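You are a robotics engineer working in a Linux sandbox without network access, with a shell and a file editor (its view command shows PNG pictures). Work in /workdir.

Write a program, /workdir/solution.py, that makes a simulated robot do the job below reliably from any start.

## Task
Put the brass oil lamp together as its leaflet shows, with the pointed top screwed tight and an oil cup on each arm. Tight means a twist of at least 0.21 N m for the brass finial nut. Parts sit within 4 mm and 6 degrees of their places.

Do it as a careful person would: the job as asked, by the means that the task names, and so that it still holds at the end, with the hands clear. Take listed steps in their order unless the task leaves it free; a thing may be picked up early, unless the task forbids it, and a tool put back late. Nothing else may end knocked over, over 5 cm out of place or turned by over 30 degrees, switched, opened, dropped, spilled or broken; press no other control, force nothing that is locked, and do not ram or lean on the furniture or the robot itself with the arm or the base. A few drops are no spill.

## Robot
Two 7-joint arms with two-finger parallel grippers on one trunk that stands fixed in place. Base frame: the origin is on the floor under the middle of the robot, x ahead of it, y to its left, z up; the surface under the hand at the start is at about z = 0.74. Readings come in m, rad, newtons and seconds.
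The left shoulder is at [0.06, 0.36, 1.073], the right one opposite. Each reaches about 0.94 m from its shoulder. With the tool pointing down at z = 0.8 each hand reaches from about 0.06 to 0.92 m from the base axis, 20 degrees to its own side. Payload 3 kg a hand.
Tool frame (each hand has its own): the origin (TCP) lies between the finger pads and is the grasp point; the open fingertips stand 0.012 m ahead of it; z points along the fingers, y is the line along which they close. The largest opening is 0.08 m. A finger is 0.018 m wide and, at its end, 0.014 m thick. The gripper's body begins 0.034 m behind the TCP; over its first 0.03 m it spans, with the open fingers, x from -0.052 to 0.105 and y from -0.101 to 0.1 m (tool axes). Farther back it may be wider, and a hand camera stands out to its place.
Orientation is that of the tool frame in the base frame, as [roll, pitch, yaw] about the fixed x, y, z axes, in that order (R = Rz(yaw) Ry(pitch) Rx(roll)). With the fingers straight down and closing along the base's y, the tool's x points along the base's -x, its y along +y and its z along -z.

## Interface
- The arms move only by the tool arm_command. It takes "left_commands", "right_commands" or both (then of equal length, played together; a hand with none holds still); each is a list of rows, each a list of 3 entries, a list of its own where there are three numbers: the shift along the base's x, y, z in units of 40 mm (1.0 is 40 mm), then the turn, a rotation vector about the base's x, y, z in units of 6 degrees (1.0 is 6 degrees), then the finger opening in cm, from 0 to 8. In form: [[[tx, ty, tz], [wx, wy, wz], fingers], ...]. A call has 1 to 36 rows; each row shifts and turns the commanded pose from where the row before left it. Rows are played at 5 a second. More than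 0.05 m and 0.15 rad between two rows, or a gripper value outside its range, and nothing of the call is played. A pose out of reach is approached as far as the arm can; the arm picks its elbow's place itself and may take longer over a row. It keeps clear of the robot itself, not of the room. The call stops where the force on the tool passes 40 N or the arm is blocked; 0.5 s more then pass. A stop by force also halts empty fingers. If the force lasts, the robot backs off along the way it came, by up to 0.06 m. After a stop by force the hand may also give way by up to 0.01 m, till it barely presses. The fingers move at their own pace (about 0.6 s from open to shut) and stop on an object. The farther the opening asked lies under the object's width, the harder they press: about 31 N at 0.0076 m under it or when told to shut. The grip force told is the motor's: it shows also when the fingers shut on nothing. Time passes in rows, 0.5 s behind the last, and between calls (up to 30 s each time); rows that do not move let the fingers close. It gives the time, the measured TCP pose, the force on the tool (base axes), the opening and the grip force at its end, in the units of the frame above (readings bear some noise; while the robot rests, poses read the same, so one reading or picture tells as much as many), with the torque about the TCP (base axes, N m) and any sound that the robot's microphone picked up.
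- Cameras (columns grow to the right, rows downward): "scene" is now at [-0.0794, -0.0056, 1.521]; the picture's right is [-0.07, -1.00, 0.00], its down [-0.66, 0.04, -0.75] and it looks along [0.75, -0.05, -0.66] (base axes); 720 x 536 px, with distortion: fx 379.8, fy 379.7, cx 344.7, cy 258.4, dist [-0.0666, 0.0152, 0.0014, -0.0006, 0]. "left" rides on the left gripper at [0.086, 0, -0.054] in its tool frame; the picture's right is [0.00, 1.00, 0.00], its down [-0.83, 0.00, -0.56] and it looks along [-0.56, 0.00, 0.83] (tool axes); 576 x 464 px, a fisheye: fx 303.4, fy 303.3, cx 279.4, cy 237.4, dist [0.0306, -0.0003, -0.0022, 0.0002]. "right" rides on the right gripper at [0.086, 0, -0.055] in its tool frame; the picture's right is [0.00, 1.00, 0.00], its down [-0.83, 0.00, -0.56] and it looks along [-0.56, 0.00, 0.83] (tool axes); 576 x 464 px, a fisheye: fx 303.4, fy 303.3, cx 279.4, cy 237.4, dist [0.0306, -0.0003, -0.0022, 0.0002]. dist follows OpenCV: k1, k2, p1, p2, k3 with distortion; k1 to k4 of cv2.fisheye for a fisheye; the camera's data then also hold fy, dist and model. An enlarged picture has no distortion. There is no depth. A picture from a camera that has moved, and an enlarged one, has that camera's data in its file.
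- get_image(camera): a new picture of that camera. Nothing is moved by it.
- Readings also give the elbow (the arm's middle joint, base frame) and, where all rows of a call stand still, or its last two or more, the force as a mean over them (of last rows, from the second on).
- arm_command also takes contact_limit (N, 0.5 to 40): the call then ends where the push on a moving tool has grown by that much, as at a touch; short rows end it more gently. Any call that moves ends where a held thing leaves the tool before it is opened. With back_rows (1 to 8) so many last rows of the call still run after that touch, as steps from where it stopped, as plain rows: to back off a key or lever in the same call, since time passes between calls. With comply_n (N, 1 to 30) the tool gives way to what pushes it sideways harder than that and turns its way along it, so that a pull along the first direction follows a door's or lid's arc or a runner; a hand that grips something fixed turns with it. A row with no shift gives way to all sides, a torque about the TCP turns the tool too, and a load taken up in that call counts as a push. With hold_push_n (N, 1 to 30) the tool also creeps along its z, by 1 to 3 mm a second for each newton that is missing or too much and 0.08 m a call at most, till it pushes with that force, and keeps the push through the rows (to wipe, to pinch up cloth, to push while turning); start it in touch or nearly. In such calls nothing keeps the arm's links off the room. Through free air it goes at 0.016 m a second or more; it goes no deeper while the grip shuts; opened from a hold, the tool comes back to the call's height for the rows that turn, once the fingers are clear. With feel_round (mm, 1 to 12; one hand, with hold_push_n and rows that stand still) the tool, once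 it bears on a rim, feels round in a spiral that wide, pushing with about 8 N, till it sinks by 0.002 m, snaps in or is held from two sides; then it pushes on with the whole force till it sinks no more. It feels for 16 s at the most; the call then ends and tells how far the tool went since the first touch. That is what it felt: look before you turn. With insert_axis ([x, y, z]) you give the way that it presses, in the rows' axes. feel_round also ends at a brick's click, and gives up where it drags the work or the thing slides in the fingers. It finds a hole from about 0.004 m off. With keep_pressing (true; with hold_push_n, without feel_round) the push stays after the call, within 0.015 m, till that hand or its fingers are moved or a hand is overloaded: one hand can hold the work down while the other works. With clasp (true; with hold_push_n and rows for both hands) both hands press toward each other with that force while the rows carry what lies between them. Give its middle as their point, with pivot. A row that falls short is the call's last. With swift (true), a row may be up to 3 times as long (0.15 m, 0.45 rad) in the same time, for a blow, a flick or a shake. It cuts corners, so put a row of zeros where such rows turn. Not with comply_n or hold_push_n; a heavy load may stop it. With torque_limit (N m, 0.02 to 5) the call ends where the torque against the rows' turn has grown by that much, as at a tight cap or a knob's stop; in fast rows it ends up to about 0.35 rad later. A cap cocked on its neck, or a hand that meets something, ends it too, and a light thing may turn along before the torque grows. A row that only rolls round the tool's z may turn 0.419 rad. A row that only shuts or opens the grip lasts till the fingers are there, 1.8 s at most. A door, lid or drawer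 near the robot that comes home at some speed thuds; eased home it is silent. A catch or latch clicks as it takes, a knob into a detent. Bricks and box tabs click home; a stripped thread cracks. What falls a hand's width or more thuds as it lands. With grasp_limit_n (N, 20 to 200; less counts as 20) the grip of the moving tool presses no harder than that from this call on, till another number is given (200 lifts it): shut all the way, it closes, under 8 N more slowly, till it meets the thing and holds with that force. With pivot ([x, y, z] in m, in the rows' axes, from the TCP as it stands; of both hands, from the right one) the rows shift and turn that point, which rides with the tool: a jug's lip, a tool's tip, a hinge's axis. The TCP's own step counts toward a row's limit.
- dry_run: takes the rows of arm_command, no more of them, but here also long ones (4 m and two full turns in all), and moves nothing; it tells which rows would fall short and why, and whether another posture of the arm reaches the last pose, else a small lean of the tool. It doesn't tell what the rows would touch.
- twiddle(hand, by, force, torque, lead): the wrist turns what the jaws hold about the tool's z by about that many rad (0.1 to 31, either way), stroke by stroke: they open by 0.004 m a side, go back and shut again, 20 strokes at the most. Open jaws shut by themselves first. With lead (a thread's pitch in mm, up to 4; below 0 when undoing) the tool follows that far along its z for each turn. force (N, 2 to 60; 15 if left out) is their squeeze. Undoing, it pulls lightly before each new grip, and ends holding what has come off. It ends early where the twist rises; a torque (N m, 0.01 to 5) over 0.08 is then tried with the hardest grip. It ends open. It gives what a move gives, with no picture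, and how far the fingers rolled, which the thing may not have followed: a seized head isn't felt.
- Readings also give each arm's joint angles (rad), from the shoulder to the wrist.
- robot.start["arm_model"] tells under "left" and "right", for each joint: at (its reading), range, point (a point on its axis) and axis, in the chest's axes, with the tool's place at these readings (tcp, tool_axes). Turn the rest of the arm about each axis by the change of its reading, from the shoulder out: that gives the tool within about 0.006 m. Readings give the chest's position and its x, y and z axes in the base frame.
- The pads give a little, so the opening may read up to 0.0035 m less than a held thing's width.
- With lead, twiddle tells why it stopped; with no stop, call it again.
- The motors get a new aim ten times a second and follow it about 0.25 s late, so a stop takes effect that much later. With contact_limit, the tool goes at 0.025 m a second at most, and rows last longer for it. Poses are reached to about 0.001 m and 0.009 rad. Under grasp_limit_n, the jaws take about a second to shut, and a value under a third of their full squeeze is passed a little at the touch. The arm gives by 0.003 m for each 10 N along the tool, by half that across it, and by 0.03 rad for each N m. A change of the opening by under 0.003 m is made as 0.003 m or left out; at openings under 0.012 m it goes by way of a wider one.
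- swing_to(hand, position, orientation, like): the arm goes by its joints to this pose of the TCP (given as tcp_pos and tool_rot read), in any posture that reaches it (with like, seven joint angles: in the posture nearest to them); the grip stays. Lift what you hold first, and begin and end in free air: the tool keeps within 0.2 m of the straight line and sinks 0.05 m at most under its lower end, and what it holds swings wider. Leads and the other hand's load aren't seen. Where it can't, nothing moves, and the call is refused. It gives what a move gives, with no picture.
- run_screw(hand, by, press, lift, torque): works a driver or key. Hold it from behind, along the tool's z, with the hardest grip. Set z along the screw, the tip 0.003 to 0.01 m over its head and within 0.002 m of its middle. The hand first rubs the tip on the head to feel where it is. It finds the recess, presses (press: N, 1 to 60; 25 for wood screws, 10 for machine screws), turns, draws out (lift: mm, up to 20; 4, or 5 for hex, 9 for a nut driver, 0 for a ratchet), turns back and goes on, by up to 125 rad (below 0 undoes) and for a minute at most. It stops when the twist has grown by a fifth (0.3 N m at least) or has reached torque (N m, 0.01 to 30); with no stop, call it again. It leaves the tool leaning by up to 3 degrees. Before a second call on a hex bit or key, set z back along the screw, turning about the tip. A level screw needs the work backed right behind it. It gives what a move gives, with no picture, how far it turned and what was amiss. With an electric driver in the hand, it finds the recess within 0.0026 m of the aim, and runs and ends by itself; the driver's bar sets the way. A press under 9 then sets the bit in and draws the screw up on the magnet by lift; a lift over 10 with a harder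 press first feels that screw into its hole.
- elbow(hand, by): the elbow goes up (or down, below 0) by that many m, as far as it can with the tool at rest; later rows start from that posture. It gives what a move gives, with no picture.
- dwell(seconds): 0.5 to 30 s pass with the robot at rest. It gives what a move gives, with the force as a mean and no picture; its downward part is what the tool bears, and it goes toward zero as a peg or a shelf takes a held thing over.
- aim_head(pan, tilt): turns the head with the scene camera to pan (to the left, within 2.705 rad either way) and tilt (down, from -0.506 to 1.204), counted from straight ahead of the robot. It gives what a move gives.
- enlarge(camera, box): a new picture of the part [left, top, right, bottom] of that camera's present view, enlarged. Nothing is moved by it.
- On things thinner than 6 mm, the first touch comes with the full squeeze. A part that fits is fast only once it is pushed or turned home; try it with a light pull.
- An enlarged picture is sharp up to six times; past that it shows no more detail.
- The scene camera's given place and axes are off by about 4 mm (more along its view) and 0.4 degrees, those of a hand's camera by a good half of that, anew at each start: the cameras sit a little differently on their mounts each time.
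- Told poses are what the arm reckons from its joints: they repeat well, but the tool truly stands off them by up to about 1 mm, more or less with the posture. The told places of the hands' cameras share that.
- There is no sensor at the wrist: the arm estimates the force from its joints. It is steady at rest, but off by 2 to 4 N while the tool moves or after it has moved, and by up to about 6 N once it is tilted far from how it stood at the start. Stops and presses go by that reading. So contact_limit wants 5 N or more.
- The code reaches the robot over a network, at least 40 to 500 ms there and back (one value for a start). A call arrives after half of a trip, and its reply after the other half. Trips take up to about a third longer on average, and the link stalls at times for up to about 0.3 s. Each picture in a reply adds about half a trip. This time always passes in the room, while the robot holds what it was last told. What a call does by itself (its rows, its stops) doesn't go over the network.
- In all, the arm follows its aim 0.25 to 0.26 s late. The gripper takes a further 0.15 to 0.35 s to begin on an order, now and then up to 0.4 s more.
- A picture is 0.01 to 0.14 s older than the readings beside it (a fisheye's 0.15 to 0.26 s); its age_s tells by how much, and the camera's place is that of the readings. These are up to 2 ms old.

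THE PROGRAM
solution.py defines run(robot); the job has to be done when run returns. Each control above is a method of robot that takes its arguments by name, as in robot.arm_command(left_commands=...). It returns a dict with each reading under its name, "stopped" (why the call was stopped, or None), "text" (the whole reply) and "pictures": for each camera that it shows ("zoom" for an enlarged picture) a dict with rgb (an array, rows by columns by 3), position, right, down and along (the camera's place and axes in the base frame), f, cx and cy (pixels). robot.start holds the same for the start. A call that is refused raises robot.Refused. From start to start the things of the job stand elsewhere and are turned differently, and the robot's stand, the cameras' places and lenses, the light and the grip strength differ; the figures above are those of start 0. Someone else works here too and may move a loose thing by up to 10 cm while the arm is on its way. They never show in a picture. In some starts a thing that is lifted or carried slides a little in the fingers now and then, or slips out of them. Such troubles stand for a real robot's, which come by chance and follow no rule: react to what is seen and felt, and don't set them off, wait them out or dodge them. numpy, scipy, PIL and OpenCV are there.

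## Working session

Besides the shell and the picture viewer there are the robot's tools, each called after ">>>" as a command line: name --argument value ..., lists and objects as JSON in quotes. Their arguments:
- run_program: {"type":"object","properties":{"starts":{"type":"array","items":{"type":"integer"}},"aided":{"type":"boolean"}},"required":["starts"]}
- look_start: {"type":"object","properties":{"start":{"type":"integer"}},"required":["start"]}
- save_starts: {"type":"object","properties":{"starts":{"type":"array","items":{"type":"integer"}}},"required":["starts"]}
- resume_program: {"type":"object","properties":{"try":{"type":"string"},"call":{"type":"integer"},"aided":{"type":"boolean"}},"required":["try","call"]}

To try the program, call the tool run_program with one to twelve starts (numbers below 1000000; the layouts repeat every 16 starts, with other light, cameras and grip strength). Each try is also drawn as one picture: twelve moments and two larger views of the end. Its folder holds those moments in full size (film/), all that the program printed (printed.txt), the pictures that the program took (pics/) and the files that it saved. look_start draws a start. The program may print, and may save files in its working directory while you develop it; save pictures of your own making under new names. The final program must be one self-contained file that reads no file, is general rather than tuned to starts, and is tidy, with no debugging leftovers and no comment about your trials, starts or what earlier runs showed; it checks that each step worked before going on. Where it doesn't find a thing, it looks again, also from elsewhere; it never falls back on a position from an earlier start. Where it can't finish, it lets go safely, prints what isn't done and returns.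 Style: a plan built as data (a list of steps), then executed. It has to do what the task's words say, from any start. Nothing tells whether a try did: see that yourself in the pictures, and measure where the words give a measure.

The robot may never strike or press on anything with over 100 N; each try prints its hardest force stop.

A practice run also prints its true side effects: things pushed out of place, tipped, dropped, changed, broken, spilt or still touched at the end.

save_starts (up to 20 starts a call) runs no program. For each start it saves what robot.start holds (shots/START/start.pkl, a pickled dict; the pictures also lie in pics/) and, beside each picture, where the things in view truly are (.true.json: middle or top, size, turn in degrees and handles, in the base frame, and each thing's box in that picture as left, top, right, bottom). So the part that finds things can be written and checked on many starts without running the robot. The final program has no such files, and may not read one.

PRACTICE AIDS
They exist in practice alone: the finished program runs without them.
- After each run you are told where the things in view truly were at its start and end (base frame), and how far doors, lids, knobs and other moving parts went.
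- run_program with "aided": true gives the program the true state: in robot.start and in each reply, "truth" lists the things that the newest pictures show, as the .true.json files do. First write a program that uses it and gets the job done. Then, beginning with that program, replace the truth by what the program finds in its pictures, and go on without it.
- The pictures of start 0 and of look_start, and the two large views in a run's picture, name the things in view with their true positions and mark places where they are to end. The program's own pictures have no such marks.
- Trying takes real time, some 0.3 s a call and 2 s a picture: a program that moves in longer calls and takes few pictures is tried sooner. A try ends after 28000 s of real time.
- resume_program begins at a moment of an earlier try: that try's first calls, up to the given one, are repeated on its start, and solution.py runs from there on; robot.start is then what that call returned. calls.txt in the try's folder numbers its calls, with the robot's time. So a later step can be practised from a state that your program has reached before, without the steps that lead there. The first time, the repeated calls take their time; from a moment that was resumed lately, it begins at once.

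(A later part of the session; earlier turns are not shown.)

>>> run_program --starts '[1,12,105,102,104,107,110,98]' --aided true

```text
start 1: the program ran to its end; ended at 1409 s after 524 calls; force stops 0; side effects: none; picture: runs/017_start1/film.png
truly, at the start (base frame, m): brass lamp foot middle [0.765, -0.045, 0.859], turned 180.0 degrees; brass bell collar middle [0.656, 0.246, 0.753], turned 101.0 degrees; brass drip dish middle [0.708, 0.106, 0.753], turned 173.0 degrees; brass vase stem middle [0.681, 0.317, 0.765], turned 48.0 degrees; copper ball bead middle [0.669, 0.005, 0.753], turned -92.0 degrees; five-armed brass bracket middle [0.837, -0.305, 0.752], turned -174.0 degrees; copper reel stem middle [0.875, 0.041, 0.756], turned -26.0 degrees; brass oil cup middle [0.573, 0.028, 0.755], turned -89.0 degrees; brass oil cup middle [0.725, -0.171, 0.755], turned -155.0 degrees; brass oil cup middle [0.721, -0.318, 0.755], turned 79.0 degrees; brass oil cup middle [0.546, -0.199, 0.755], turned -120.0 degrees; brass oil cup middle [0.628, -0.459, 0.755], turned -153.0 degrees; brass finial nut middle [0.82, 0.222, 0.752], turned 78.0 degrees; drilled cup rail middle [0.62, -0.231, 0.747], turned -90.0 degrees
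truly, at the end (base frame, m): brass lamp foot middle [0.763, -0.074, 0.859], turned -170.0 degrees; brass bell collar middle [0.763, -0.074, 0.795], turned 122.0 degrees; brass drip dish middle [0.763, -0.074, 0.821], turned -162.0 degrees; brass vase stem middle [0.763, -0.074, 0.859], turned 18.0 degrees; copper ball bead middle [0.763, -0.074, 0.897], turned -82.0 degrees; five-armed brass bracket middle [0.765, -0.08, 0.922], turned -161.0 degrees; copper reel stem middle [0.763, -0.074, 0.95], turned -4.0 degrees; brass oil cup middle [0.782, -0.133, 0.926], turned 2.0 degrees; brass oil cup middle [0.743, -0.087, 0.835], turned -68.0 degrees; brass oil cup middle [0.714, -0.031, 0.93], turned 163.0 degrees; brass oil cup middle [0.713, -0.111, 0.926], turned -105.0 degrees; brass oil cup middle [0.782, -0.015, 0.926], turned -93.0 degrees; brass finial nut middle [0.763, -0.074, 0.992], turned 39.0 degrees
Setback: the bell collar slipped out of the fingers.
Setback: the bracket does not go onto the rod.
Setback: the cup does not go into its socket.
Setback: the oil cup is nowhere to be seen.
Setback: the oil cup is nowhere to be seen.
Not done: put oil cup 5 on its arm; stand back and check the lamp.

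start 12: the program ran to its end; ended at 1076 s after 376 calls; force stops 0; side effects: none; picture: runs/017_start12/film.png
truly, at the start (base frame, m): brass lamp foot middle [0.735, -0.005, 0.859], turned 179.0 degrees; brass bell collar middle [0.591, 0.066, 0.753], turned -140.0 degrees; brass drip dish middle [0.819, 0.167, 0.753], turned 89.0 degrees; brass vase stem middle [0.623, 0.162, 0.765], turned -149.0 degrees; copper ball bead middle [0.868, 0.274, 0.753], turned 55.0 degrees; five-armed brass bracket middle [0.757, -0.261, 0.752], turned -34.0 degrees; copper reel stem middle [0.729, 0.211, 0.756], turned 88.0 degrees; brass oil cup middle [0.712, 0.108, 0.755], turned 96.0 degrees; brass oil cup middle [0.542, -0.264, 0.755], turned 167.0 degrees; brass oil cup middle [0.553, -0.2, 0.755], turned -175.0 degrees; brass oil cup middle [0.616, -0.24, 0.758], turned 180.0 degrees; brass oil cup middle [0.846, -0.067, 0.755], turned -8.0 degrees; brass finial nut middle [0.551, 0.226, 0.752], turned -169.0 degrees; drilled cup rail middle [0.617, -0.168, 0.747], turned -90.0 degrees
truly, at the end (base frame, m): brass lamp foot middle [0.751, -0.001, 0.859], turned 162.0 degrees; brass bell collar middle [0.751, -0.001, 0.795], turned -114.0 degrees; brass drip dish middle [0.75, -0.001, 0.821], turned 95.0 degrees; brass vase stem middle [0.75, -0.001, 0.859], turned -178.0 degrees; copper ball bead middle [0.75, -0.001, 0.897], turned 5.0 degrees; five-armed brass bracket middle [0.754, 0.004, 0.922], turned -41.0 degrees; copper reel stem middle [0.75, -0.001, 0.95], turned 21.0 degrees; brass oil cup middle [0.719, 0.053, 0.926], turned 104.0 degrees; brass oil cup middle [0.807, -0.026, 0.926], turned -118.0 degrees; brass oil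 cup middle [0.744, -0.063, 0.926], turned 70.0 degrees; brass oil cup middle [0.792, 0.045, 0.926], turned 123.0 degrees; brass oil cup middle [0.69, -0.014, 0.926], turned 137.0 degrees; brass finial nut middle [0.751, -0.001, 0.992], turned 82.0 degrees
Setback: the ball bead slipped out of the fingers.
The lamp is assembled.

start 105: the program ran to its end; ended at 1794 s after 571 calls; force stops 0; side effects: none; picture: runs/017_start105/film.png
truly, at the start (base frame, m): brass lamp foot middle [0.748, 0.014, 0.859], turned -1.0 degrees; brass bell collar middle [0.671, 0.266, 0.753], turned -14.0 degrees; brass drip dish middle [0.787, 0.208, 0.753], turned 168.0 degrees; brass vase stem middle [0.59, 0.161, 0.765], turned -1.0 degrees; copper ball bead middle [0.946, 0.388, 0.753], turned 162.0 degrees; five-armed brass bracket middle [0.747, -0.25, 0.752], turned -179.0 degrees; copper reel stem middle [0.684, 0.396, 0.756], turned -152.0 degrees; brass oil cup middle [0.559, -0.191, 0.755], turned -80.0 degrees; brass oil cup middle [0.574, 0.097, 0.755], turned -78.0 degrees; brass oil cup middle [0.551, -0.274, 0.755], turned 167.0 degrees; brass oil cup middle [0.776, -0.116, 0.755], turned 27.0 degrees; brass oil cup middle [0.697, -0.119, 0.755], turned 110.0 degrees; brass finial nut middle [0.741, 0.317, 0.752], turned 128.0 degrees; drilled cup rail middle [0.62, -0.131, 0.747], turned -90.0 degrees; oil lamp leaflet middle [1.047, -0.138, 0.873], turned -75.0 degrees
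truly, at the end (base frame, m): 
Setback: the oil cup is out of reach.
Setback: no grasp of the oil cup suits its place.
Setback: no grasp of the oil cup suits its place.
Not done: put oil cup 2 on its arm; put oil cup 3 on its arm; put oil cup 4 on its arm; put oil cup 5 on its arm; stand back and check the lamp.

start 102: the program ran to its end; ended at 848 s after 292 calls; force stops 0; side effects: none; picture: runs/017_start102/film.png
truly, at the start (base frame, m): brass lamp foot middle [0.749, -0.07, 0.859], turned 169.0 degrees; brass bell collar middle [0.55, -0.128, 0.753], turned 158.0 degrees; brass drip dish middle [0.754, 0.113, 0.753], turned 107.0 degrees; brass vase stem middle [0.617, 0.006, 0.765], turned -17.0 degrees; copper ball bead middle [0.756, 0.239, 0.753], turned -73.0 degrees; five-armed brass bracket middle [0.812, -0.283, 0.752], turned -117.0 degrees; copper reel stem middle [0.692, 0.246, 0.756], turned 5.0 degrees; brass oil cup middle [0.577, 0.119, 0.755], turned -31.0 degrees; brass oil cup middle [0.66, -0.486, 0.755], turned 92.0 degrees; brass oil cup middle [0.85, -0.454, 0.755], turned -52.0 degrees; brass oil cup middle [0.55, -0.343, 0.755], turned 73.0 degrees; brass oil cup middle [0.548, -0.22, 0.755], turned 126.0 degrees; brass finial nut middle [0.858, 0.239, 0.752], turned 78.0 degrees; drilled cup rail middle [0.62, -0.281, 0.747], turned -90.0 degrees
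truly, at the end (base frame, m): brass lamp foot middle [0.729, -0.067, 0.859], turned 169.0 degrees; brass bell collar middle [0.729, -0.066, 0.795], turned 142.0 degrees; brass drip dish middle [0.73, -0.067, 0.821], turned 97.0 degrees; brass vase stem middle [0.73, -0.067, 0.859], turned -38.0 degrees; copper ball bead middle [0.73, -0.067, 0.897], turned -128.0 degrees; five-armed brass bracket middle [0.736, -0.068, 0.922], turned -96.0 degrees; copper reel stem middle [0.73, -0.067, 0.95], turned -41.0 degrees; brass oil cup middle [0.684, -0.025, 0.926], turned -45.0 degrees; brass oil cup middle [0.743, -0.128, 0.926], turned 123.0 degrees; brass oil cup middle [0.676, -0.098, 0.926], turned -21.0 degrees; brass oil cup middle [0.791, -0.074, 0.926], turned 88.0 degrees; brass oil cup middle [0.755, -0.01, 0.926], turned 22.0 degrees; brass finial nut middle [0.729, -0.067, 0.992], turned 92.0 degrees
The lamp is assembled.

start 104: the program ran to its end; ended at 448 s after 172 calls; force stops 0; side effects: none; picture: runs/017_start104/film.png
truly, at the start (base frame, m): brass lamp foot middle [0.78, -0.029, 0.859], turned 96.0 degrees; brass bell collar middle [0.714, 0.295, 0.753], turned -7.0 degrees; brass drip dish middle [0.904, 0.14, 0.753], turned -168.0 degrees; brass vase stem middle [0.735, 0.193, 0.765], turned 124.0 degrees; copper ball bead middle [0.565, 0.162, 0.753], turned 61.0 degrees; five-armed brass bracket middle [0.754, -0.235, 0.752], turned 36.0 degrees; copper reel stem middle [0.539, -0.003, 0.756], turned -17.0 degrees; brass oil cup middle [0.78, -0.382, 0.755], turned -87.0 degrees; brass oil cup middle [0.633, 0.046, 0.755], turned -113.0 degrees; brass oil cup middle [0.558, -0.425, 0.755], turned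 95.0 degrees; brass oil cup middle [0.582, -0.502, 0.755], turned 31.0 degrees; brass oil cup middle [0.688, -0.48, 0.755], turned 99.0 degrees; brass finial nut middle [0.763, 0.107, 0.752], turned -109.0 degrees; drilled cup rail middle [0.62, -0.281, 0.747], turned -90.0 degrees
truly, at the end (base frame, m): 
Setback: the reel stem slipped out of the fingers.
Setback: the reel stem slipped out of the fingers.
Setback: the reel stem is out of reach.
Not done: put the reel stem on the rod; put the finial on the rod; screw the finial tight; put oil cup 1 on its arm; put oil cup 2 on its arm; put oil cup 3 on its arm; put oil cup 4 on its arm; put oil cup 5 on its arm; stand back and check the lamp.

start 107: the program ran to its end; ended at 459 s after 191 calls; force stops 0; side effects: none; picture: runs/017_start107/film.png
truly, at the start (base frame, m): brass lamp foot middle [0.754, 0.064, 0.859], turned 173.0 degrees; brass bell collar middle [0.55, 0.095, 0.753], turned 93.0 degrees; brass drip dish middle [0.918, 0.229, 0.753], turned -106.0 degrees; brass vase stem middle [0.652, 0.179, 0.765], turned -144.0 degrees; copper ball bead middle [0.726, 0.218, 0.753], turned -56.0 degrees; five-armed brass bracket middle [0.739, -0.113, 0.752], turned 3.0 degrees; copper reel stem middle [0.664, 0.296, 0.756], turned -46.0 degrees; brass oil cup middle [0.623, 0.021, 0.758], turned -179.0 degrees; brass oil cup middle [0.638, 0.095, 0.755], turned 12.0 degrees; brass oil cup middle [0.55, 0.003, 0.755], turned -33.0 degrees; brass oil cup middle [0.754, -0.309, 0.755], turned 92.0 degrees; brass oil cup middle [0.543, -0.283, 0.755], turned -67.0 degrees; brass finial nut middle [0.74, 0.428, 0.752], turned -158.0 degrees; drilled cup rail middle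 [0.626, -0.123, 0.747], turned -89.0 degrees
truly, at the end (base frame, m): brass lamp foot middle [0.738, 0.035, 0.859], turned 178.0 degrees; brass bell collar middle [0.738, 0.035, 0.795], turned 70.0 degrees; brass drip dish middle [0.738, 0.035, 0.821], turned 161.0 degrees; brass vase stem middle [0.739, 0.035, 0.859], turned -142.0 degrees; copper ball bead middle [0.738, 0.035, 0.897], turned -69.0 degrees; five-armed brass bracket middle [0.741, 0.041, 0.922], turned -24.0 degrees; copper reel stem middle [0.739, 0.035, 0.95], turned -106.0 degrees; brass oil cup middle [0.623, 0.021, 0.758], turned -179.0 degrees; brass oil cup middle [0.638, 0.095, 0.755], turned 12.0 degrees; brass oil cup middle [0.55, 0.003, 0.755], turned -33.0 degrees; brass oil cup middle [0.754, -0.309, 0.755], turned 92.0 degrees; brass oil cup middle [0.543, -0.283, 0.755], turned -67.0 degrees; brass finial nut middle [0.738, 0.035, 0.999], turned 128.0 degrees; drilled cup rail middle [0.626, -0.123, 0.747], turned -89.0 degrees; oil lamp leaflet middle [0.994, -0.143, 0.873], turned -94.0 degrees
Setback: the left hand fell short of its place.
Setback: the left hand fell short of its place.
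Setback: the left hand fell short of its place.
Not done: screw the finial tight; put oil cup 1 on its arm; put oil cup 2 on its arm; put oil cup 3 on its arm; put oil cup 4 on its arm; put oil cup 5 on its arm; stand back and check the lamp.

start 110: the program ran to its end; ended at 878 s after 287 calls; force stops 0; side effects: none; picture: runs/017_start110/film.png
truly, at the start (base frame, m): brass lamp foot middle [0.781, -0.105, 0.859], turned 90.0 degrees; brass bell collar middle [0.674, 0.255, 0.753], turned 117.0 degrees; brass drip dish middle [0.655, 0.083, 0.753], turned 87.0 degrees; brass vase stem middle [0.786, 0.008, 0.765], turned -15.0 degrees; copper ball bead middle [0.843, 0.156, 0.753], turned 11.0 degrees; five-armed brass bracket middle [0.745, -0.307, 0.752], turned -95.0 degrees; copper reel stem middle [0.681, -0.157, 0.756], turned 78.0 degrees; brass oil cup middle [0.674, -0.085, 0.755], turned -6.0 degrees; brass oil cup middle [0.604, -0.095, 0.755], turned 74.0 degrees; brass oil cup middle [0.56, -0.281, 0.755], turned -5.0 degrees; brass oil cup middle [0.547, -0.431, 0.755], turned 53.0 degrees; brass oil cup middle [0.793, -0.434, 0.755], turned -160.0 degrees; brass finial nut middle [0.748, 0.237, 0.752], turned 137.0 degrees; drilled cup rail middle [0.62, -0.331, 0.747], turned -90.0 degrees
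truly, at the end (base frame, m): brass lamp foot middle [0.783, -0.106, 0.859], turned 89.0 degrees; brass bell collar middle [0.784, -0.106, 0.795], turned 96.0 degrees; brass drip dish middle [0.784, -0.107, 0.821], turned 71.0 degrees; brass vase stem middle [0.784, -0.106, 0.859], turned 1.0 degrees; copper ball bead middle [0.784, -0.107, 0.897], turned -23.0 degrees; five-armed brass bracket middle [0.79, -0.109, 0.922], turned -109.0 degrees; copper reel stem middle [0.784, -0.106, 0.95], turned 76.0 degrees; brass oil cup middle [0.676, 0.075, 0.755], turned 24.0 degrees; brass oil cup middle [0.604, -0.095, 0.755], turned 74.0 degrees; brass oil cup middle [0.56, -0.281, 0.755], turned -5.0 degrees; brass oil cup middle [0.547, -0.431, 0.755], turned 53.0 degrees; brass oil cup middle [0.725, -0.125, 0.926], turned -145.0 degrees; brass finial nut middle [0.783, -0.106, 0.992], turned 122.0 degrees
Setback: the left hand fell short of its place.
Setback: the left hand fell short of its place.
Setback: the left hand fell short of its place.
Not done: put oil cup 2 on its arm; put oil cup 3 on its arm; put oil cup 4 on its arm; put oil cup 5 on its arm; stand back and check the lamp.

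start 98: the program ran to its end; ended at 940 s after 331 calls; force stops 0; side effects: none; picture: runs/017_start98/film.png
truly, at the start (base frame, m): brass lamp foot middle [0.793, -0.156, 0.859], turned 135.0 degrees; brass bell collar middle [0.413, 0.009, 0.753], turned 126.0 degrees; brass drip dish middle [0.747, 0.081, 0.753], turned 55.0 degrees; brass vase stem middle [0.502, -0.103, 0.765], turned 166.0 degrees; copper ball bead middle [0.628, -0.185, 0.753], turned -16.0 degrees; five-armed brass bracket middle [0.918, -0.284, 0.752], turned 64.0 degrees; copper reel stem middle [0.604, -0.086, 0.756], turned 130.0 degrees; brass oil cup middle [0.78, -0.426, 0.755], turned -119.0 degrees; brass oil cup middle [0.686, -0.365, 0.755], turned 15.0 degrees; brass oil cup middle [0.814, -0.361, 0.758], turned -135.0 degrees; brass oil cup middle [0.648, -0.298, 0.755], turned -70.0 degrees; brass oil cup middle [0.838, -0.481, 0.755], turned 16.0 degrees; brass finial nut middle [0.638, 0.232, 0.752], turned 135.0 degrees; drilled cup rail middle [0.814, -0.361, 0.747], turned -45.0 degrees
truly, at the end (base frame, m): brass lamp foot middle [0.728, -0.093, 0.859], turned 133.0 degrees; brass bell collar middle [0.727, -0.092, 0.795], turned 141.0 degrees; brass drip dish middle [0.728, -0.092, 0.821], turned 7.0 degrees; brass vase stem middle [0.727, -0.092, 0.859], turned 164.0 degrees; copper ball bead middle [0.727, -0.092, 0.897], turned -19.0 degrees; five-armed brass bracket middle [0.722, -0.096, 0.922], turned 119.0 degrees; copper reel stem middle [0.727, -0.093, 0.95], turned 159.0 degrees; brass oil cup middle [0.74, -0.154, 0.926], turned -15.0 degrees; brass oil cup middle [0.753, -0.037, 0.926], turned 75.0 degrees;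 brass oil cup middle [0.682, -0.051, 0.926], turned -165.0 degrees; brass oil cup middle [0.788, -0.101, 0.926], turned -85.0 degrees; brass oil cup middle [0.673, -0.123, 0.926], turned 45.0 degrees; brass finial nut middle [0.728, -0.093, 0.992], turned 125.0 degrees
Setback: the right arm was stopped: stopped in row 4 (right hand): the arm was blocked (forearm on something outside); the commanded pose is now the measured one.
Setback: the fingers met something on their way to the bracket.
Setback: the oil cup is out of reach.
The lamp is assembled.
```

```bash
cd /workdir && ls && wc -l w/src/* && cat w/src/80_skills.py
```

```text
pics
runs
shots
solution.py
start0
w
   90 w/src/10_geometry.py
  257 w/src/20_shapes.py
  363 w/src/30_vision.py
  148 w/src/40_arm.py
  217 w/src/50_hand.py
  154 w/src/60_room.py
  144 w/src/70_choices.py
  453 w/src/80_skills.py
   65 w/src/90_plan.py
 1891 total

# ------------------------------------------------------------------ the work

TIGHT_TORQUE = 0.21     # N m
TORQUE_MARGIN = 0.035
# Where a part is tried on the rod or in a socket, one try after another: forward and to the left.
NUDGES = np.array([[0, 0, 0], [0, 0, 0], [2, 0, 0], [-2, 0, 0], [0, 2, 0], [0, -2, 0]]) * MM


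class Workshop:
    """The robot at its table, and all that it can do there."""

    def __init__(self, robot):
        self.link = Link(robot)
        self.head, self.room = Head(self.link), Room()
        self.hands = [Hand(self.link, side) for side in ("left", "right")]
        self.inspected = False

    # -- looking

    def park(self, *hands):
        for hand in hands:
            if length(hand.stance - hand.berth) > 0.03:
                hand.travel(hand.berth, self.room)

    def go(self, hand, stance):
        self.park(*(other for other in self.hands if other is not hand))
        hand.travel(stance, self.room)

    def survey(self):
        """With the arms out of the way, look over the lamp and the whole table."""
        room = self.room
        self.park(*self.hands)
        overview = self.head.overview()
        first, lamp_seen = room.lamp is None, False
        if not first:
            around = room.lamp.place + grid([-0.16, 0.16], [-0.18, 0.18], [0, 0.2])
            view = self.head.close_up(overview, around)
            lamp_seen = room.lamp.sight(view)
            if lamp_seen:
                room.lamp.review(view)
        for sides in ([-0.13, 0.52], [-0.62, 0.03]):
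            half = grid([0.55, 1.1], sides, [TABLE_Z, TABLE_Z + 0.06])
            view = self.head.close_up(overview, np.vstack([half, [0.3, 0, TABLE_Z]]))
            lamp_seen = first or lamp_seen or room.lamp.sight(view, reach=0.22)
            room.update(view)
        room.spots, room.fixed = furniture(overview, room.loose + room.built)
        if first:
            misfit = room.misfit([hand.first_view for hand in self.hands])
            self.head.offset += misfit
            room.shift(misfit)
        if not lamp_seen:
            raise Setback("the lamp is not to be seen standing on the table")

    def search(self, found, name):
        """Look with the head, then with the hands from several places, until something is found."""
        if not found():
            self.survey()
        for x, y in ((0.66, 0.28), (0.76, 0.12), (0.62, -0.06), (0.42, 0.1)):
            for hand in self.hands:
                if not found():
                    place = np.array([x, -y * hand.inward, 1.08])
                    self.go(hand, stances_at(place, hand.bearing(place), -4 * DEG))
                    view = hand.look()
                    self.room.update(view, lambda points: length(points - view.eye) < 0.55)
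        if not found():
            raise Setback(f"the {name} is nowhere to be seen")
        return found()

    def find_foot(self):
        self.search(lambda: self.room.lamp, FOOT.name)

    def look_at_lamp(self, hand):
        """Take a picture of the lamp; returns it, or None if the lamp turns out to have moved."""
        lamp, view = self.room.lamp, hand.look()
        before = carry(lamp.pose, X * ARM_LENGTH), lamp.place
        if not lamp.sight(view):
            self.survey()
            return None
        shift = length(np.subtract(before, (carry(lamp.pose, X * ARM_LENGTH), lamp.place))).max()
        return view if shift < 0.012 else None

    def inspect(self):
        self.survey()
        self.inspected = len(self.room.lamp.cups) == len(SOCKETS)

    # -- taking parts

    def pick(self, grasp, ways=grasps):
        """Close the fingers on a part; returns False if a closer look calls for another plan."""
        hand, room, expected = grasp.hand, self.room, grasp.thing
        hand.opening = grasp.opening
        self.go(hand, backed_off(grasp.stance))
        view = hand.look()
        found = room.update(view, lambda points: length(points - expected.middle) < 0.14)
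        same = [thing for thing in found if thing.kind is expected.kind
                and length(thing.middle - expected.middle) < 0.025]
        if not same and expected in room.loose:
            room.loose.remove(expected)
        alike = [new for thing in same for new in ways(hand, room, thing)
                 if length(wrap(new.stance[3:] - grasp.stance[3:])) < 17 * DEG]
        if not alike:
            return False
        grasp = min(alike, key=lambda new: new.cost + length(wrap(new.stance - grasp.stance)[3:]) / (4 * DEG))
        hand.move(backed_off(grasp.stance, 0.05))
        hand.feel(grasp.stance)
        if hand.short_of(grasp.stance) > 5 * MM:
            raise Setback(f"the fingers met something on their way to the {expected.kind.name}")
        hand.shut()
        if not 3 * MM < hand.gap < grasp.opening - 0.012:
            raise Setback(f"the fingers did not get hold of the {expected.kind.name}")
        room.loose.remove(grasp.thing)
        held = inverse(hand.tool) @ grasp.thing.pose
        hand.held = Thing(expected.kind, shifted(held, -held[1, 3] * Y))
        return True

    def lift(self, hand):
        """Raise the held part, away from the table's edge, and look at it."""
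        raised = moved(hand.stance, Z * 0.018)
        ends = moved(raised, Z * 0.03 + 0.025 * spun(X, YAWS[::2, 0]))
        strain, space = hand.assess(ends, self.room.obstacles(), hand.gap, hand.load)
        costs = strain + 20 * ramp(space, 0.03, -0.02) ** 2 + 5 * self.room.brink(ends)
        hand.move(raised, cheapest(ends, costs, f"lift the {hand.held.kind.name}"), pace=0.008, slop=0.02)
        hand.see_load(hand.look())

    @staticmethod
    def let_go(hand, spare=SPARE_OPENING):
        hand.open(hand.gap + spare)
        distances = np.array([0.065, 0.05, 0.035, 0.02])
        retreats = backed_off(hand.stance, distances[:, None])
        reachable = np.isfinite(hand.posture(retreats)[0]) | (distances == distances[-1])
        hand.move(retreats[reachable][0], slop=0.03)

    def leave_on_table(self, hand):
        """Release the held part where it is, and see how it has come to lie."""
        left = Thing(hand.held.kind, hand.tool @ hand.held.pose, 0.0)
        self.let_go(hand, 2 * SPARE_OPENING)
        self.room.update(hand.look(), lambda points: length(points - left.middle) < 0.14)

    def set_down(self, hand):
        stance = cheapest(*table_places(hand, self.room), f"put the {hand.held.kind.name} down")
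        self.go(hand, moved(stance, Z * 0.04))
        hand.feel(stance, force=6)
        self.leave_on_table(hand)

    def draw_nearer(self, hand):
        """Slide the pinched part over the table toward the shoulder."""
        ways = spun(X, hand.bearing(hand.stance) + np.arange(110, 251, 14) * DEG)
        tracks = moved(hand.stance, Z * 2 * MM + ways * np.linspace(0.02, 0.09, 6)[:, None, None])
        costs = hand.cost(tracks, self.room.obstacles(), hand.gap + SPARE_OPENING, hand.load)
        costs = np.where(np.isfinite(np.cumsum(costs, 0)), costs, np.inf) + 60 * hand.distance(tracks)
        hand.feel(cheapest(tracks, costs, f"draw the {hand.held.kind.name} nearer"), force=12)
        self.leave_on_table(hand)

    def rate_grasps(self, thing, places):
        """All grasps of a part with their costs: to take it to its place, and to regrasp it."""
        direct, indirect = [], []
        for hand in self.hands:
            options = grasps(hand, self.room, thing)
            if options:
                placing = places(hand, self.room, thing.kind, PLACING_TILTS)[1]
                placing = np.minimum(placing.reshape(-1, len(PLACING_TILTS)).min(0), 1e3)
            for grasp in options:
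                tilt = grasp.upright_tilt
                direct.append((grasp.cost + np.interp(tilt, PLACING_TILTS, placing, 1e3, 1e3), grasp))
                lean = abs(tilt - np.clip(tilt, -45 * DEG, 33 * DEG))
                indirect.append((grasp.cost + lean / (4 * DEG), grasp))
        return [option for option in direct if option[0] < 60], indirect

    def fetch(self, kind, places):
        """Take a part in a grasp that suits one of its places, regrasping it if need be."""
        room = self.room

        def lying_about():
            things = [thing for thing in room.loose if thing.kind is kind]
            if kind is CUP:
                return sorted(things, key=lambda cup: -self.cup_hand().distance(cup.middle))
            return sorted(things, key=lambda thing: -thing.support)

        for _ in range(8):
            thing = self.search(lying_about, kind.name)[0]
            direct, indirect = self.rate_grasps(thing, places)
            if not direct and (thing.upright or not indirect) and self.place_lamp(0.008, thing):
                continue
            if indirect:
                grasp = min(direct or indirect, key=lambda option: option[0])[1]
                if self.pick(grasp):
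                    self.lift(grasp.hand)
                    if direct:
                        return grasp.hand
                    self.set_down(grasp.hand)
            else:
                pinches = [grasp for hand in self.hands for grasp in fingertip_grasps(hand, room, thing)]
                if not pinches:
                    raise Setback(f"the {kind.name} is out of reach")
                grasp = min(pinches, key=lambda pinch: pinch.cost)
                if self.pick(grasp, fingertip_grasps):
                    self.draw_nearer(grasp.hand)
        raise Setback(f"no grasp of the {kind.name} suits its place")

    # -- the lamp's place

    def cup_hand(self):
        """The hand that is nearer to the cups that are still to be fitted."""
        cups = [thing.middle for thing in self.room.loose if thing.kind is CUP] or [self.room.lamp.place]
        return min(self.hands, key=lambda hand: hand.distance(np.mean(cups, 0)))

    def awkwardness(self, places, wanted):
        """By how much a lamp at these places is too far off, or in the way, for the work left."""
        near = self.cup_hand()
        total = sum(np.maximum(hand.distance(places) - (0.73 if hand is near else 0.82), 0)
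                    for hand in self.hands)
        for thing in self.room.loose:
            weight = 3 if thing is wanted else 0.15 if needs_swivel(thing.kind) else 0.6
            total += weight * np.min([hindrance(hand, thing, places) for hand in self.hands], 0)
        return total

    def better_stand(self, gain, wanted):
        """A place, handier by some gain, to which the lamp can go in a straight line; or None."""
        room, here = self.room, self.room.lamp.place
        spots = room.spots[length(room.spots - here) < 0.2]
        tracks = here + (spots - here) * np.linspace(0, 1, 12)[:, None, None]
        space = room.elbow_room(tracks, lamp=False) - FOOT.radius
        unease = (self.awkwardness(spots, wanted) + 0.1 * length(spots - here)
                  + 0.01 * ramp(space[-1], 0.04, 0.01))
        unease[space.min(0) < min(0.012, space[0, 0] - MM)] = np.inf
        return spots[unease.argmin()] if unease.min() < self.awkwardness(here, wanted) - gain else None

    def place_lamp(self, gain, wanted=None):
        """Stand the lamp where it is handier, above all for a wanted part; returns whether it moved."""
        for attempt in range(4):
            stand = self.better_stand(gain, wanted)
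            if stand is None:
                return attempt > 0
            if self.move_lamp(stand):
                return True
        raise Setback("the lamp does not stay where it was seen")

    def move_lamp(self, stand):
        """Take the lamp by its top and ease it over the table; returns False if it was not there."""
        room, lamp = self.room, self.room.lamp
        height, width = ROD.height - (3 * MM if REEL in lamp.stack else 18 * MM), FOOT.width
        if FINIAL in lamp.stack:
            height, width = SEATS[FINIAL][2, 3] + FINIAL.grip_z, FINIAL.width
        shift = stand - lamp.place
        hand = min(self.hands, key=lambda hand: max(hand.distance(lamp.place), hand.distance(stand)))
        stances = stances_at(lamp.place + Z * height, YAWS, PLACING_TILTS[2:-1])
        # The fingers keep it upright best when it moves along the line on which they close.
        costs = (hand.cost([stances, backed_off(stances), moved(stances, shift)],
                           room.obstacles(lamp=False), 0.06).max(0)
                 + 3 * np.abs(stances[..., 4]) + len(lamp.stack) / 2 * (spun(X, YAWS) @ unit(shift)) ** 2)
        stance = cheapest(stances, costs, "move the lamp")
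        hand.opening = width + 0.035
        self.go(hand, backed_off(stance))
        if self.look_at_lamp(hand) is None:
            return False
        stance, shift = stances_at(lamp.place + Z * height, *stance[3:]), stand - lamp.place
        hand.move(backed_off(stance, 0.05))
        if hand.feel(stance):
            raise Setback("the fingers met something on their way to the lamp")
        hand.shut()
        if abs(hand.gap - width) > 4 * MM:
            raise Setback("the fingers did not get hold of the lamp")
        lift = Z * (5 * MM if REEL in lamp.stack else 8 * MM)
        hand.move(moved(stance, lift), moved(stance, lift + shift), pace=0.006, slop=0.03)
        hand.feel(moved(stance, shift), force=12, pace=CREEPING)
        lamp.pose = shifted(lamp.pose, shift)
        self.let_go(hand, 0.035)
        self.look_at_lamp(hand)
        return True

    # -- building

    def line_up_on_rod(self, hand, nudge):
        """Bring the held part's bore over the rod's tip; returns False if the lamp has moved."""
        room, lamp, kind = self.room, self.room.lamp, hand.held.kind
        stances, costs = rod_places(hand, room, kind, upright_tilt(hand.held.pose)[None])
        if kind.symmetry:
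            # No socket is to end up right behind the rod, seen from the hand that fits the cups.
            arms = (tool_at(stances) @ hand.held.pose)[..., :2, 0]
            behind = np.arctan2(arms[..., 1], arms[..., 0]) - self.cup_hand().bearing(lamp.place)
            costs = costs + 2 * np.cos(kind.symmetry * behind)
        above = cheapest(stances, costs, f"put the {kind.name} on the rod")

        # The rod is sighted from aside and from in front, which gives its distance too.
        asides = moved(above, np.array([[-0.04, 0.07, 0.012], [-0.04, -0.07, 0.012]]) @ about(Z, above[3]).T)
        self.go(hand, cheapest(asides, hand.cost(asides, room.obstacles(), hand.gap, hand.load), "see the rod"))
        hand.rest(1)
        aside = self.look_at_lamp(hand)
        if aside is None:
            return False
        hand.see_load(aside)
        bearings = [rod_bearing(aside, lamp.tip, hand.load.placed(hand.tool) + combined(lamp.things[1:]))]
        hand.move(self.over(hand, lamp.tip, above[3]))
        hand.rest(1)
        ahead = hand.look()
        hand.see_load(ahead)
        bearings.append(rod_bearing(ahead, lamp.tip, hand.load.placed(hand.tool) + combined(lamp.things[1:])))
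        if all(bearings):
            across, coordinates = map(np.array, zip(*bearings))
            shift = np.linalg.solve(across.T @ across + 0.04 * np.eye(2),
                                    across.T @ (coordinates - across @ lamp.place[:2]))
            lamp.pose = shifted(lamp.pose, [*shift, 0])
        elif not lamp.sight(ahead, reach=0.01):
            return False
        hand.move(self.over(hand, lamp.tip + about(Z, above[3]) @ nudge, above[3]))
        return True

    @staticmethod
    def over(hand, target, yaw):
        """The stance that holds the part upright, its lower end just above a target."""
        return bringing(hand.held.pose[:3, 3], target + Z * HOVER, yaw, upright_tilt(hand.held.pose))

    @staticmethod
    def ease_down(hand, z, slop):
        """Lower a part along the rod, jiggling it where it catches; returns whether it got down."""
        goal, shares = at_height(hand.stance, z), np.linspace(0, 1, 9)
        for radius in np.array([0, 1.5, 2.2, 3]) * MM:
            if hand.stance[2] < z + slop:
                break
            if radius:
                circle = radius * spun(X, 2 * np.pi * shares) - np.outer(1 + shares, Z * MM)
                hand.feel(*moved(at_height(goal, hand.stance[2]), circle), force=15)
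            hand.feel(goal, force=8)
        return hand.stance[2] < z + slop

    def slide_down(self, hand):
        """Swivel the hand to the side of the threaded part, and bring that down to its seat."""
        kind, (yaw, tilt) = hand.held.kind, hand.stance[3:]
        pose, pivot = hand.tool @ hand.held.pose, carry(hand.held.pose, Z * hand.held.kind.bearing_z)
        tilts = np.r_[np.linspace(tilt, SIDE_TILT + DEG, 5)[1:], SIDE_TILT]
        hand.held = None        # from here on the rod guides the part, even if it slips
        hand.feel(*bringing(pivot, carry(hand.tool, pivot), yaw, tilts), force=15, pace=0.008)
        if hand.gap > kind.width / 2:
            stances, costs = descents(hand, self.room, kind, yaw)
            lowest = cheapest(stances, np.minimum(costs, 1e3 - stances[..., 2]), "lower the part")[2]
            seated = hand.stance[2] - pose[2, 3] + self.room.lamp.part(kind).pose[2, 3]
            self.ease_down(hand, max(seated + MM, lowest), 8 * MM)

    def thread(self, kind):
        """Put a part onto the rod and see that it sits in its place."""
        self.place_lamp(0.004 + 0.008 * (len(self.room.lamp.stack) - 1))
        lamp, hand = self.room.lamp, self.fetch(kind, rod_places)
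        seat = lamp.part(kind).pose[2, 3]
        for nudge in NUDGES:
            if not self.line_up_on_rod(hand, nudge):
                continue
            above = hand.stance
            on_tip = above[2] - HOVER
            lowest = max(lamp.tip[2] - (24 * MM if needs_swivel(kind) else DEEPEST),
                         on_tip - (lamp.tip[2] - seat) - 2 * MM)
            hand.feel(at_height(above, lowest), force=7, pace=CREEPING)
            entered = on_tip - hand.stance[2] > (2.7 * MM if kind is FINIAL else 7 * MM)
            if entered and self.ease_down(hand, lowest, 4.5 * MM):
                break
            hand.move(above, slop=0.02)
        else:
            raise Setback(f"the {kind.name} does not go onto the rod")
        spin = (hand.tool @ hand.held.pose)[:2, 0]
        if needs_swivel(kind):
            self.slide_down(hand)
        if kind.symmetry:
            lamp.pose = frame(lamp.place, about(Z, np.arctan2(spin[1], spin[0])))
        self.let_go(hand, kind.width + SPARE_OPENING - hand.gap)
        if lamp.evidence(hand.look(), lamp.part(kind)) < 0.4:
            raise Setback(f"the {kind.name} is not seen in its place")
        lamp.stack.append(kind)

    def twist_held(self, hand):
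        """Turn the finial a little further; returns the torque that it then holds against."""
        hand.shut()
        hand.move(hand.stance - [0, 0, 0, 11 * DEG, 0], slop=0.01)
        hand.rest()
        gripped = hand.reading("ft_torque")[2]
        hand.open(FINIAL.width + 0.012)
        hand.rest()
        return gripped - hand.reading("ft_torque")[2]

    def screw_tight(self):
        """Run the finial down its thread, then tighten it until it bears the torque asked for."""
        room, lamp = self.room, self.room.lamp
        hand = min(self.hands, key=lambda hand: hand.distance(lamp.place))
        hand.opening = FINIAL.width + SPARE_OPENING
        yaw = hand.bearing(lamp.place) + hand.mid_yaw / 2
        self.go(hand, backed_off(stances_at(lamp.tip + Z * 0.02, yaw, 12 * DEG), 0.05))
        view = self.look_at_lamp(hand)
        if view is None:
            raise Setback("the lamp has moved")
        finial, support = max((fit(view, FINIAL, shifted(lamp.pose @ SEATS[FINIAL], Z * rise),
                                   (1.5, 1.5, 2, 0, 0, 0), combined(lamp.things[:-1]))
                               for rise in (0, THREAD_LENGTH)), key=lambda match: match[1])
        if support < 0.3:
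            raise Setback("the finial is not seen on the rod")
        stance = stances_at(carry(finial, Z * (FINIAL.grip_z + MM)), yaw, 0)
        hand.move(backed_off(stance, 0.025))
        hand.feel(stance)
        for _ in range(4):
            if self.link("twiddle", hand=hand.name, by=16, lead=THREAD_PITCH_MM,
                         torque=TIGHT_TORQUE + 2 * TORQUE_MARGIN)["stopped"]:
                break
        hand.open(FINIAL.width + 0.012)
        hand.move(stances_at(hand.stance, yaw + 55 * DEG, 0), pace=BRISK)
        # The fingers ride over the nut's corners, so only some twists meet its full resistance.
        firm_twists = itertools.accumulate(int(self.twist_held(hand) > TIGHT_TORQUE + TORQUE_MARGIN)
                                           for _ in range(12))
        tight = 2 in firm_twists
        hand.move(backed_off(hand.stance, 0.03), backed_off(hand.stance + [0, 0, 0, 0, 12 * DEG]))
        lamp.finial_rise = 0
        view = self.look_at_lamp(hand)
        if not tight or (view and lamp.evidence(view, lamp.part(FINIAL)) < 0.3):
            raise Setback("the finial is not tight yet")
        lamp.tight = True

    def fit_cup(self):
        """Put one cup into a free socket and see that it sits there."""
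        room, lamp, hand = self.room, self.room.lamp, self.fetch(CUP, socket_places)
        for nudge in NUDGES:
            above = cheapest(*socket_places(hand, room, CUP, upright_tilt(hand.held.pose)[None]),
                             "put the cup in a socket")
            socket = min(range(len(SOCKETS)), key=lambda index: length(lamp.cup(index).middle - above[:3]))
            self.go(hand, backed_off(above, 0.02))
            hand.rest(1)
            view = self.look_at_lamp(hand)
            if view is None:
                continue
            hand.see_load(view)
            seat = lamp.cup(socket).pose[:3, 3]
            above = self.over(hand, seat + Z * 11 * MM + about(Z, above[3]) @ nudge, above[3])
            hand.move(above)
            hand.feel(moved(above, Z * -(HOVER + 15 * MM)), force=6, pace=CREEPING)
            if 7.5 * MM < above[2] - hand.stance[2] - HOVER < 14.3 * MM:
                break
            hand.move(above, slop=0.02)
        else:
            raise Setback("the cup does not go into its socket")
        self.let_go(hand, 0.012)
        if lamp.evidence(hand.look(), lamp.cup(socket)) < 0.4:
            raise Setback("the cup is not seen in its socket")
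        lamp.cups.add(socket)

    # -- after a setback

    def stand_back(self):
        """Put down whatever is held, open the hands and take them out of the way."""
        for hand in self.hands:
            if hand.held:
                self.set_down(hand)
            elif length(hand.stance - hand.berth) > 0.03:
                hand.open(max(hand.gap + 0.01, 0.05))
                if hand.assess(hand.stance[None], self.room.obstacles(), hand.gap)[1] < 0.025:
                    hand.move(backed_off(hand.stance, 0.05), slop=0.05)
        self.park(*self.hands)
```

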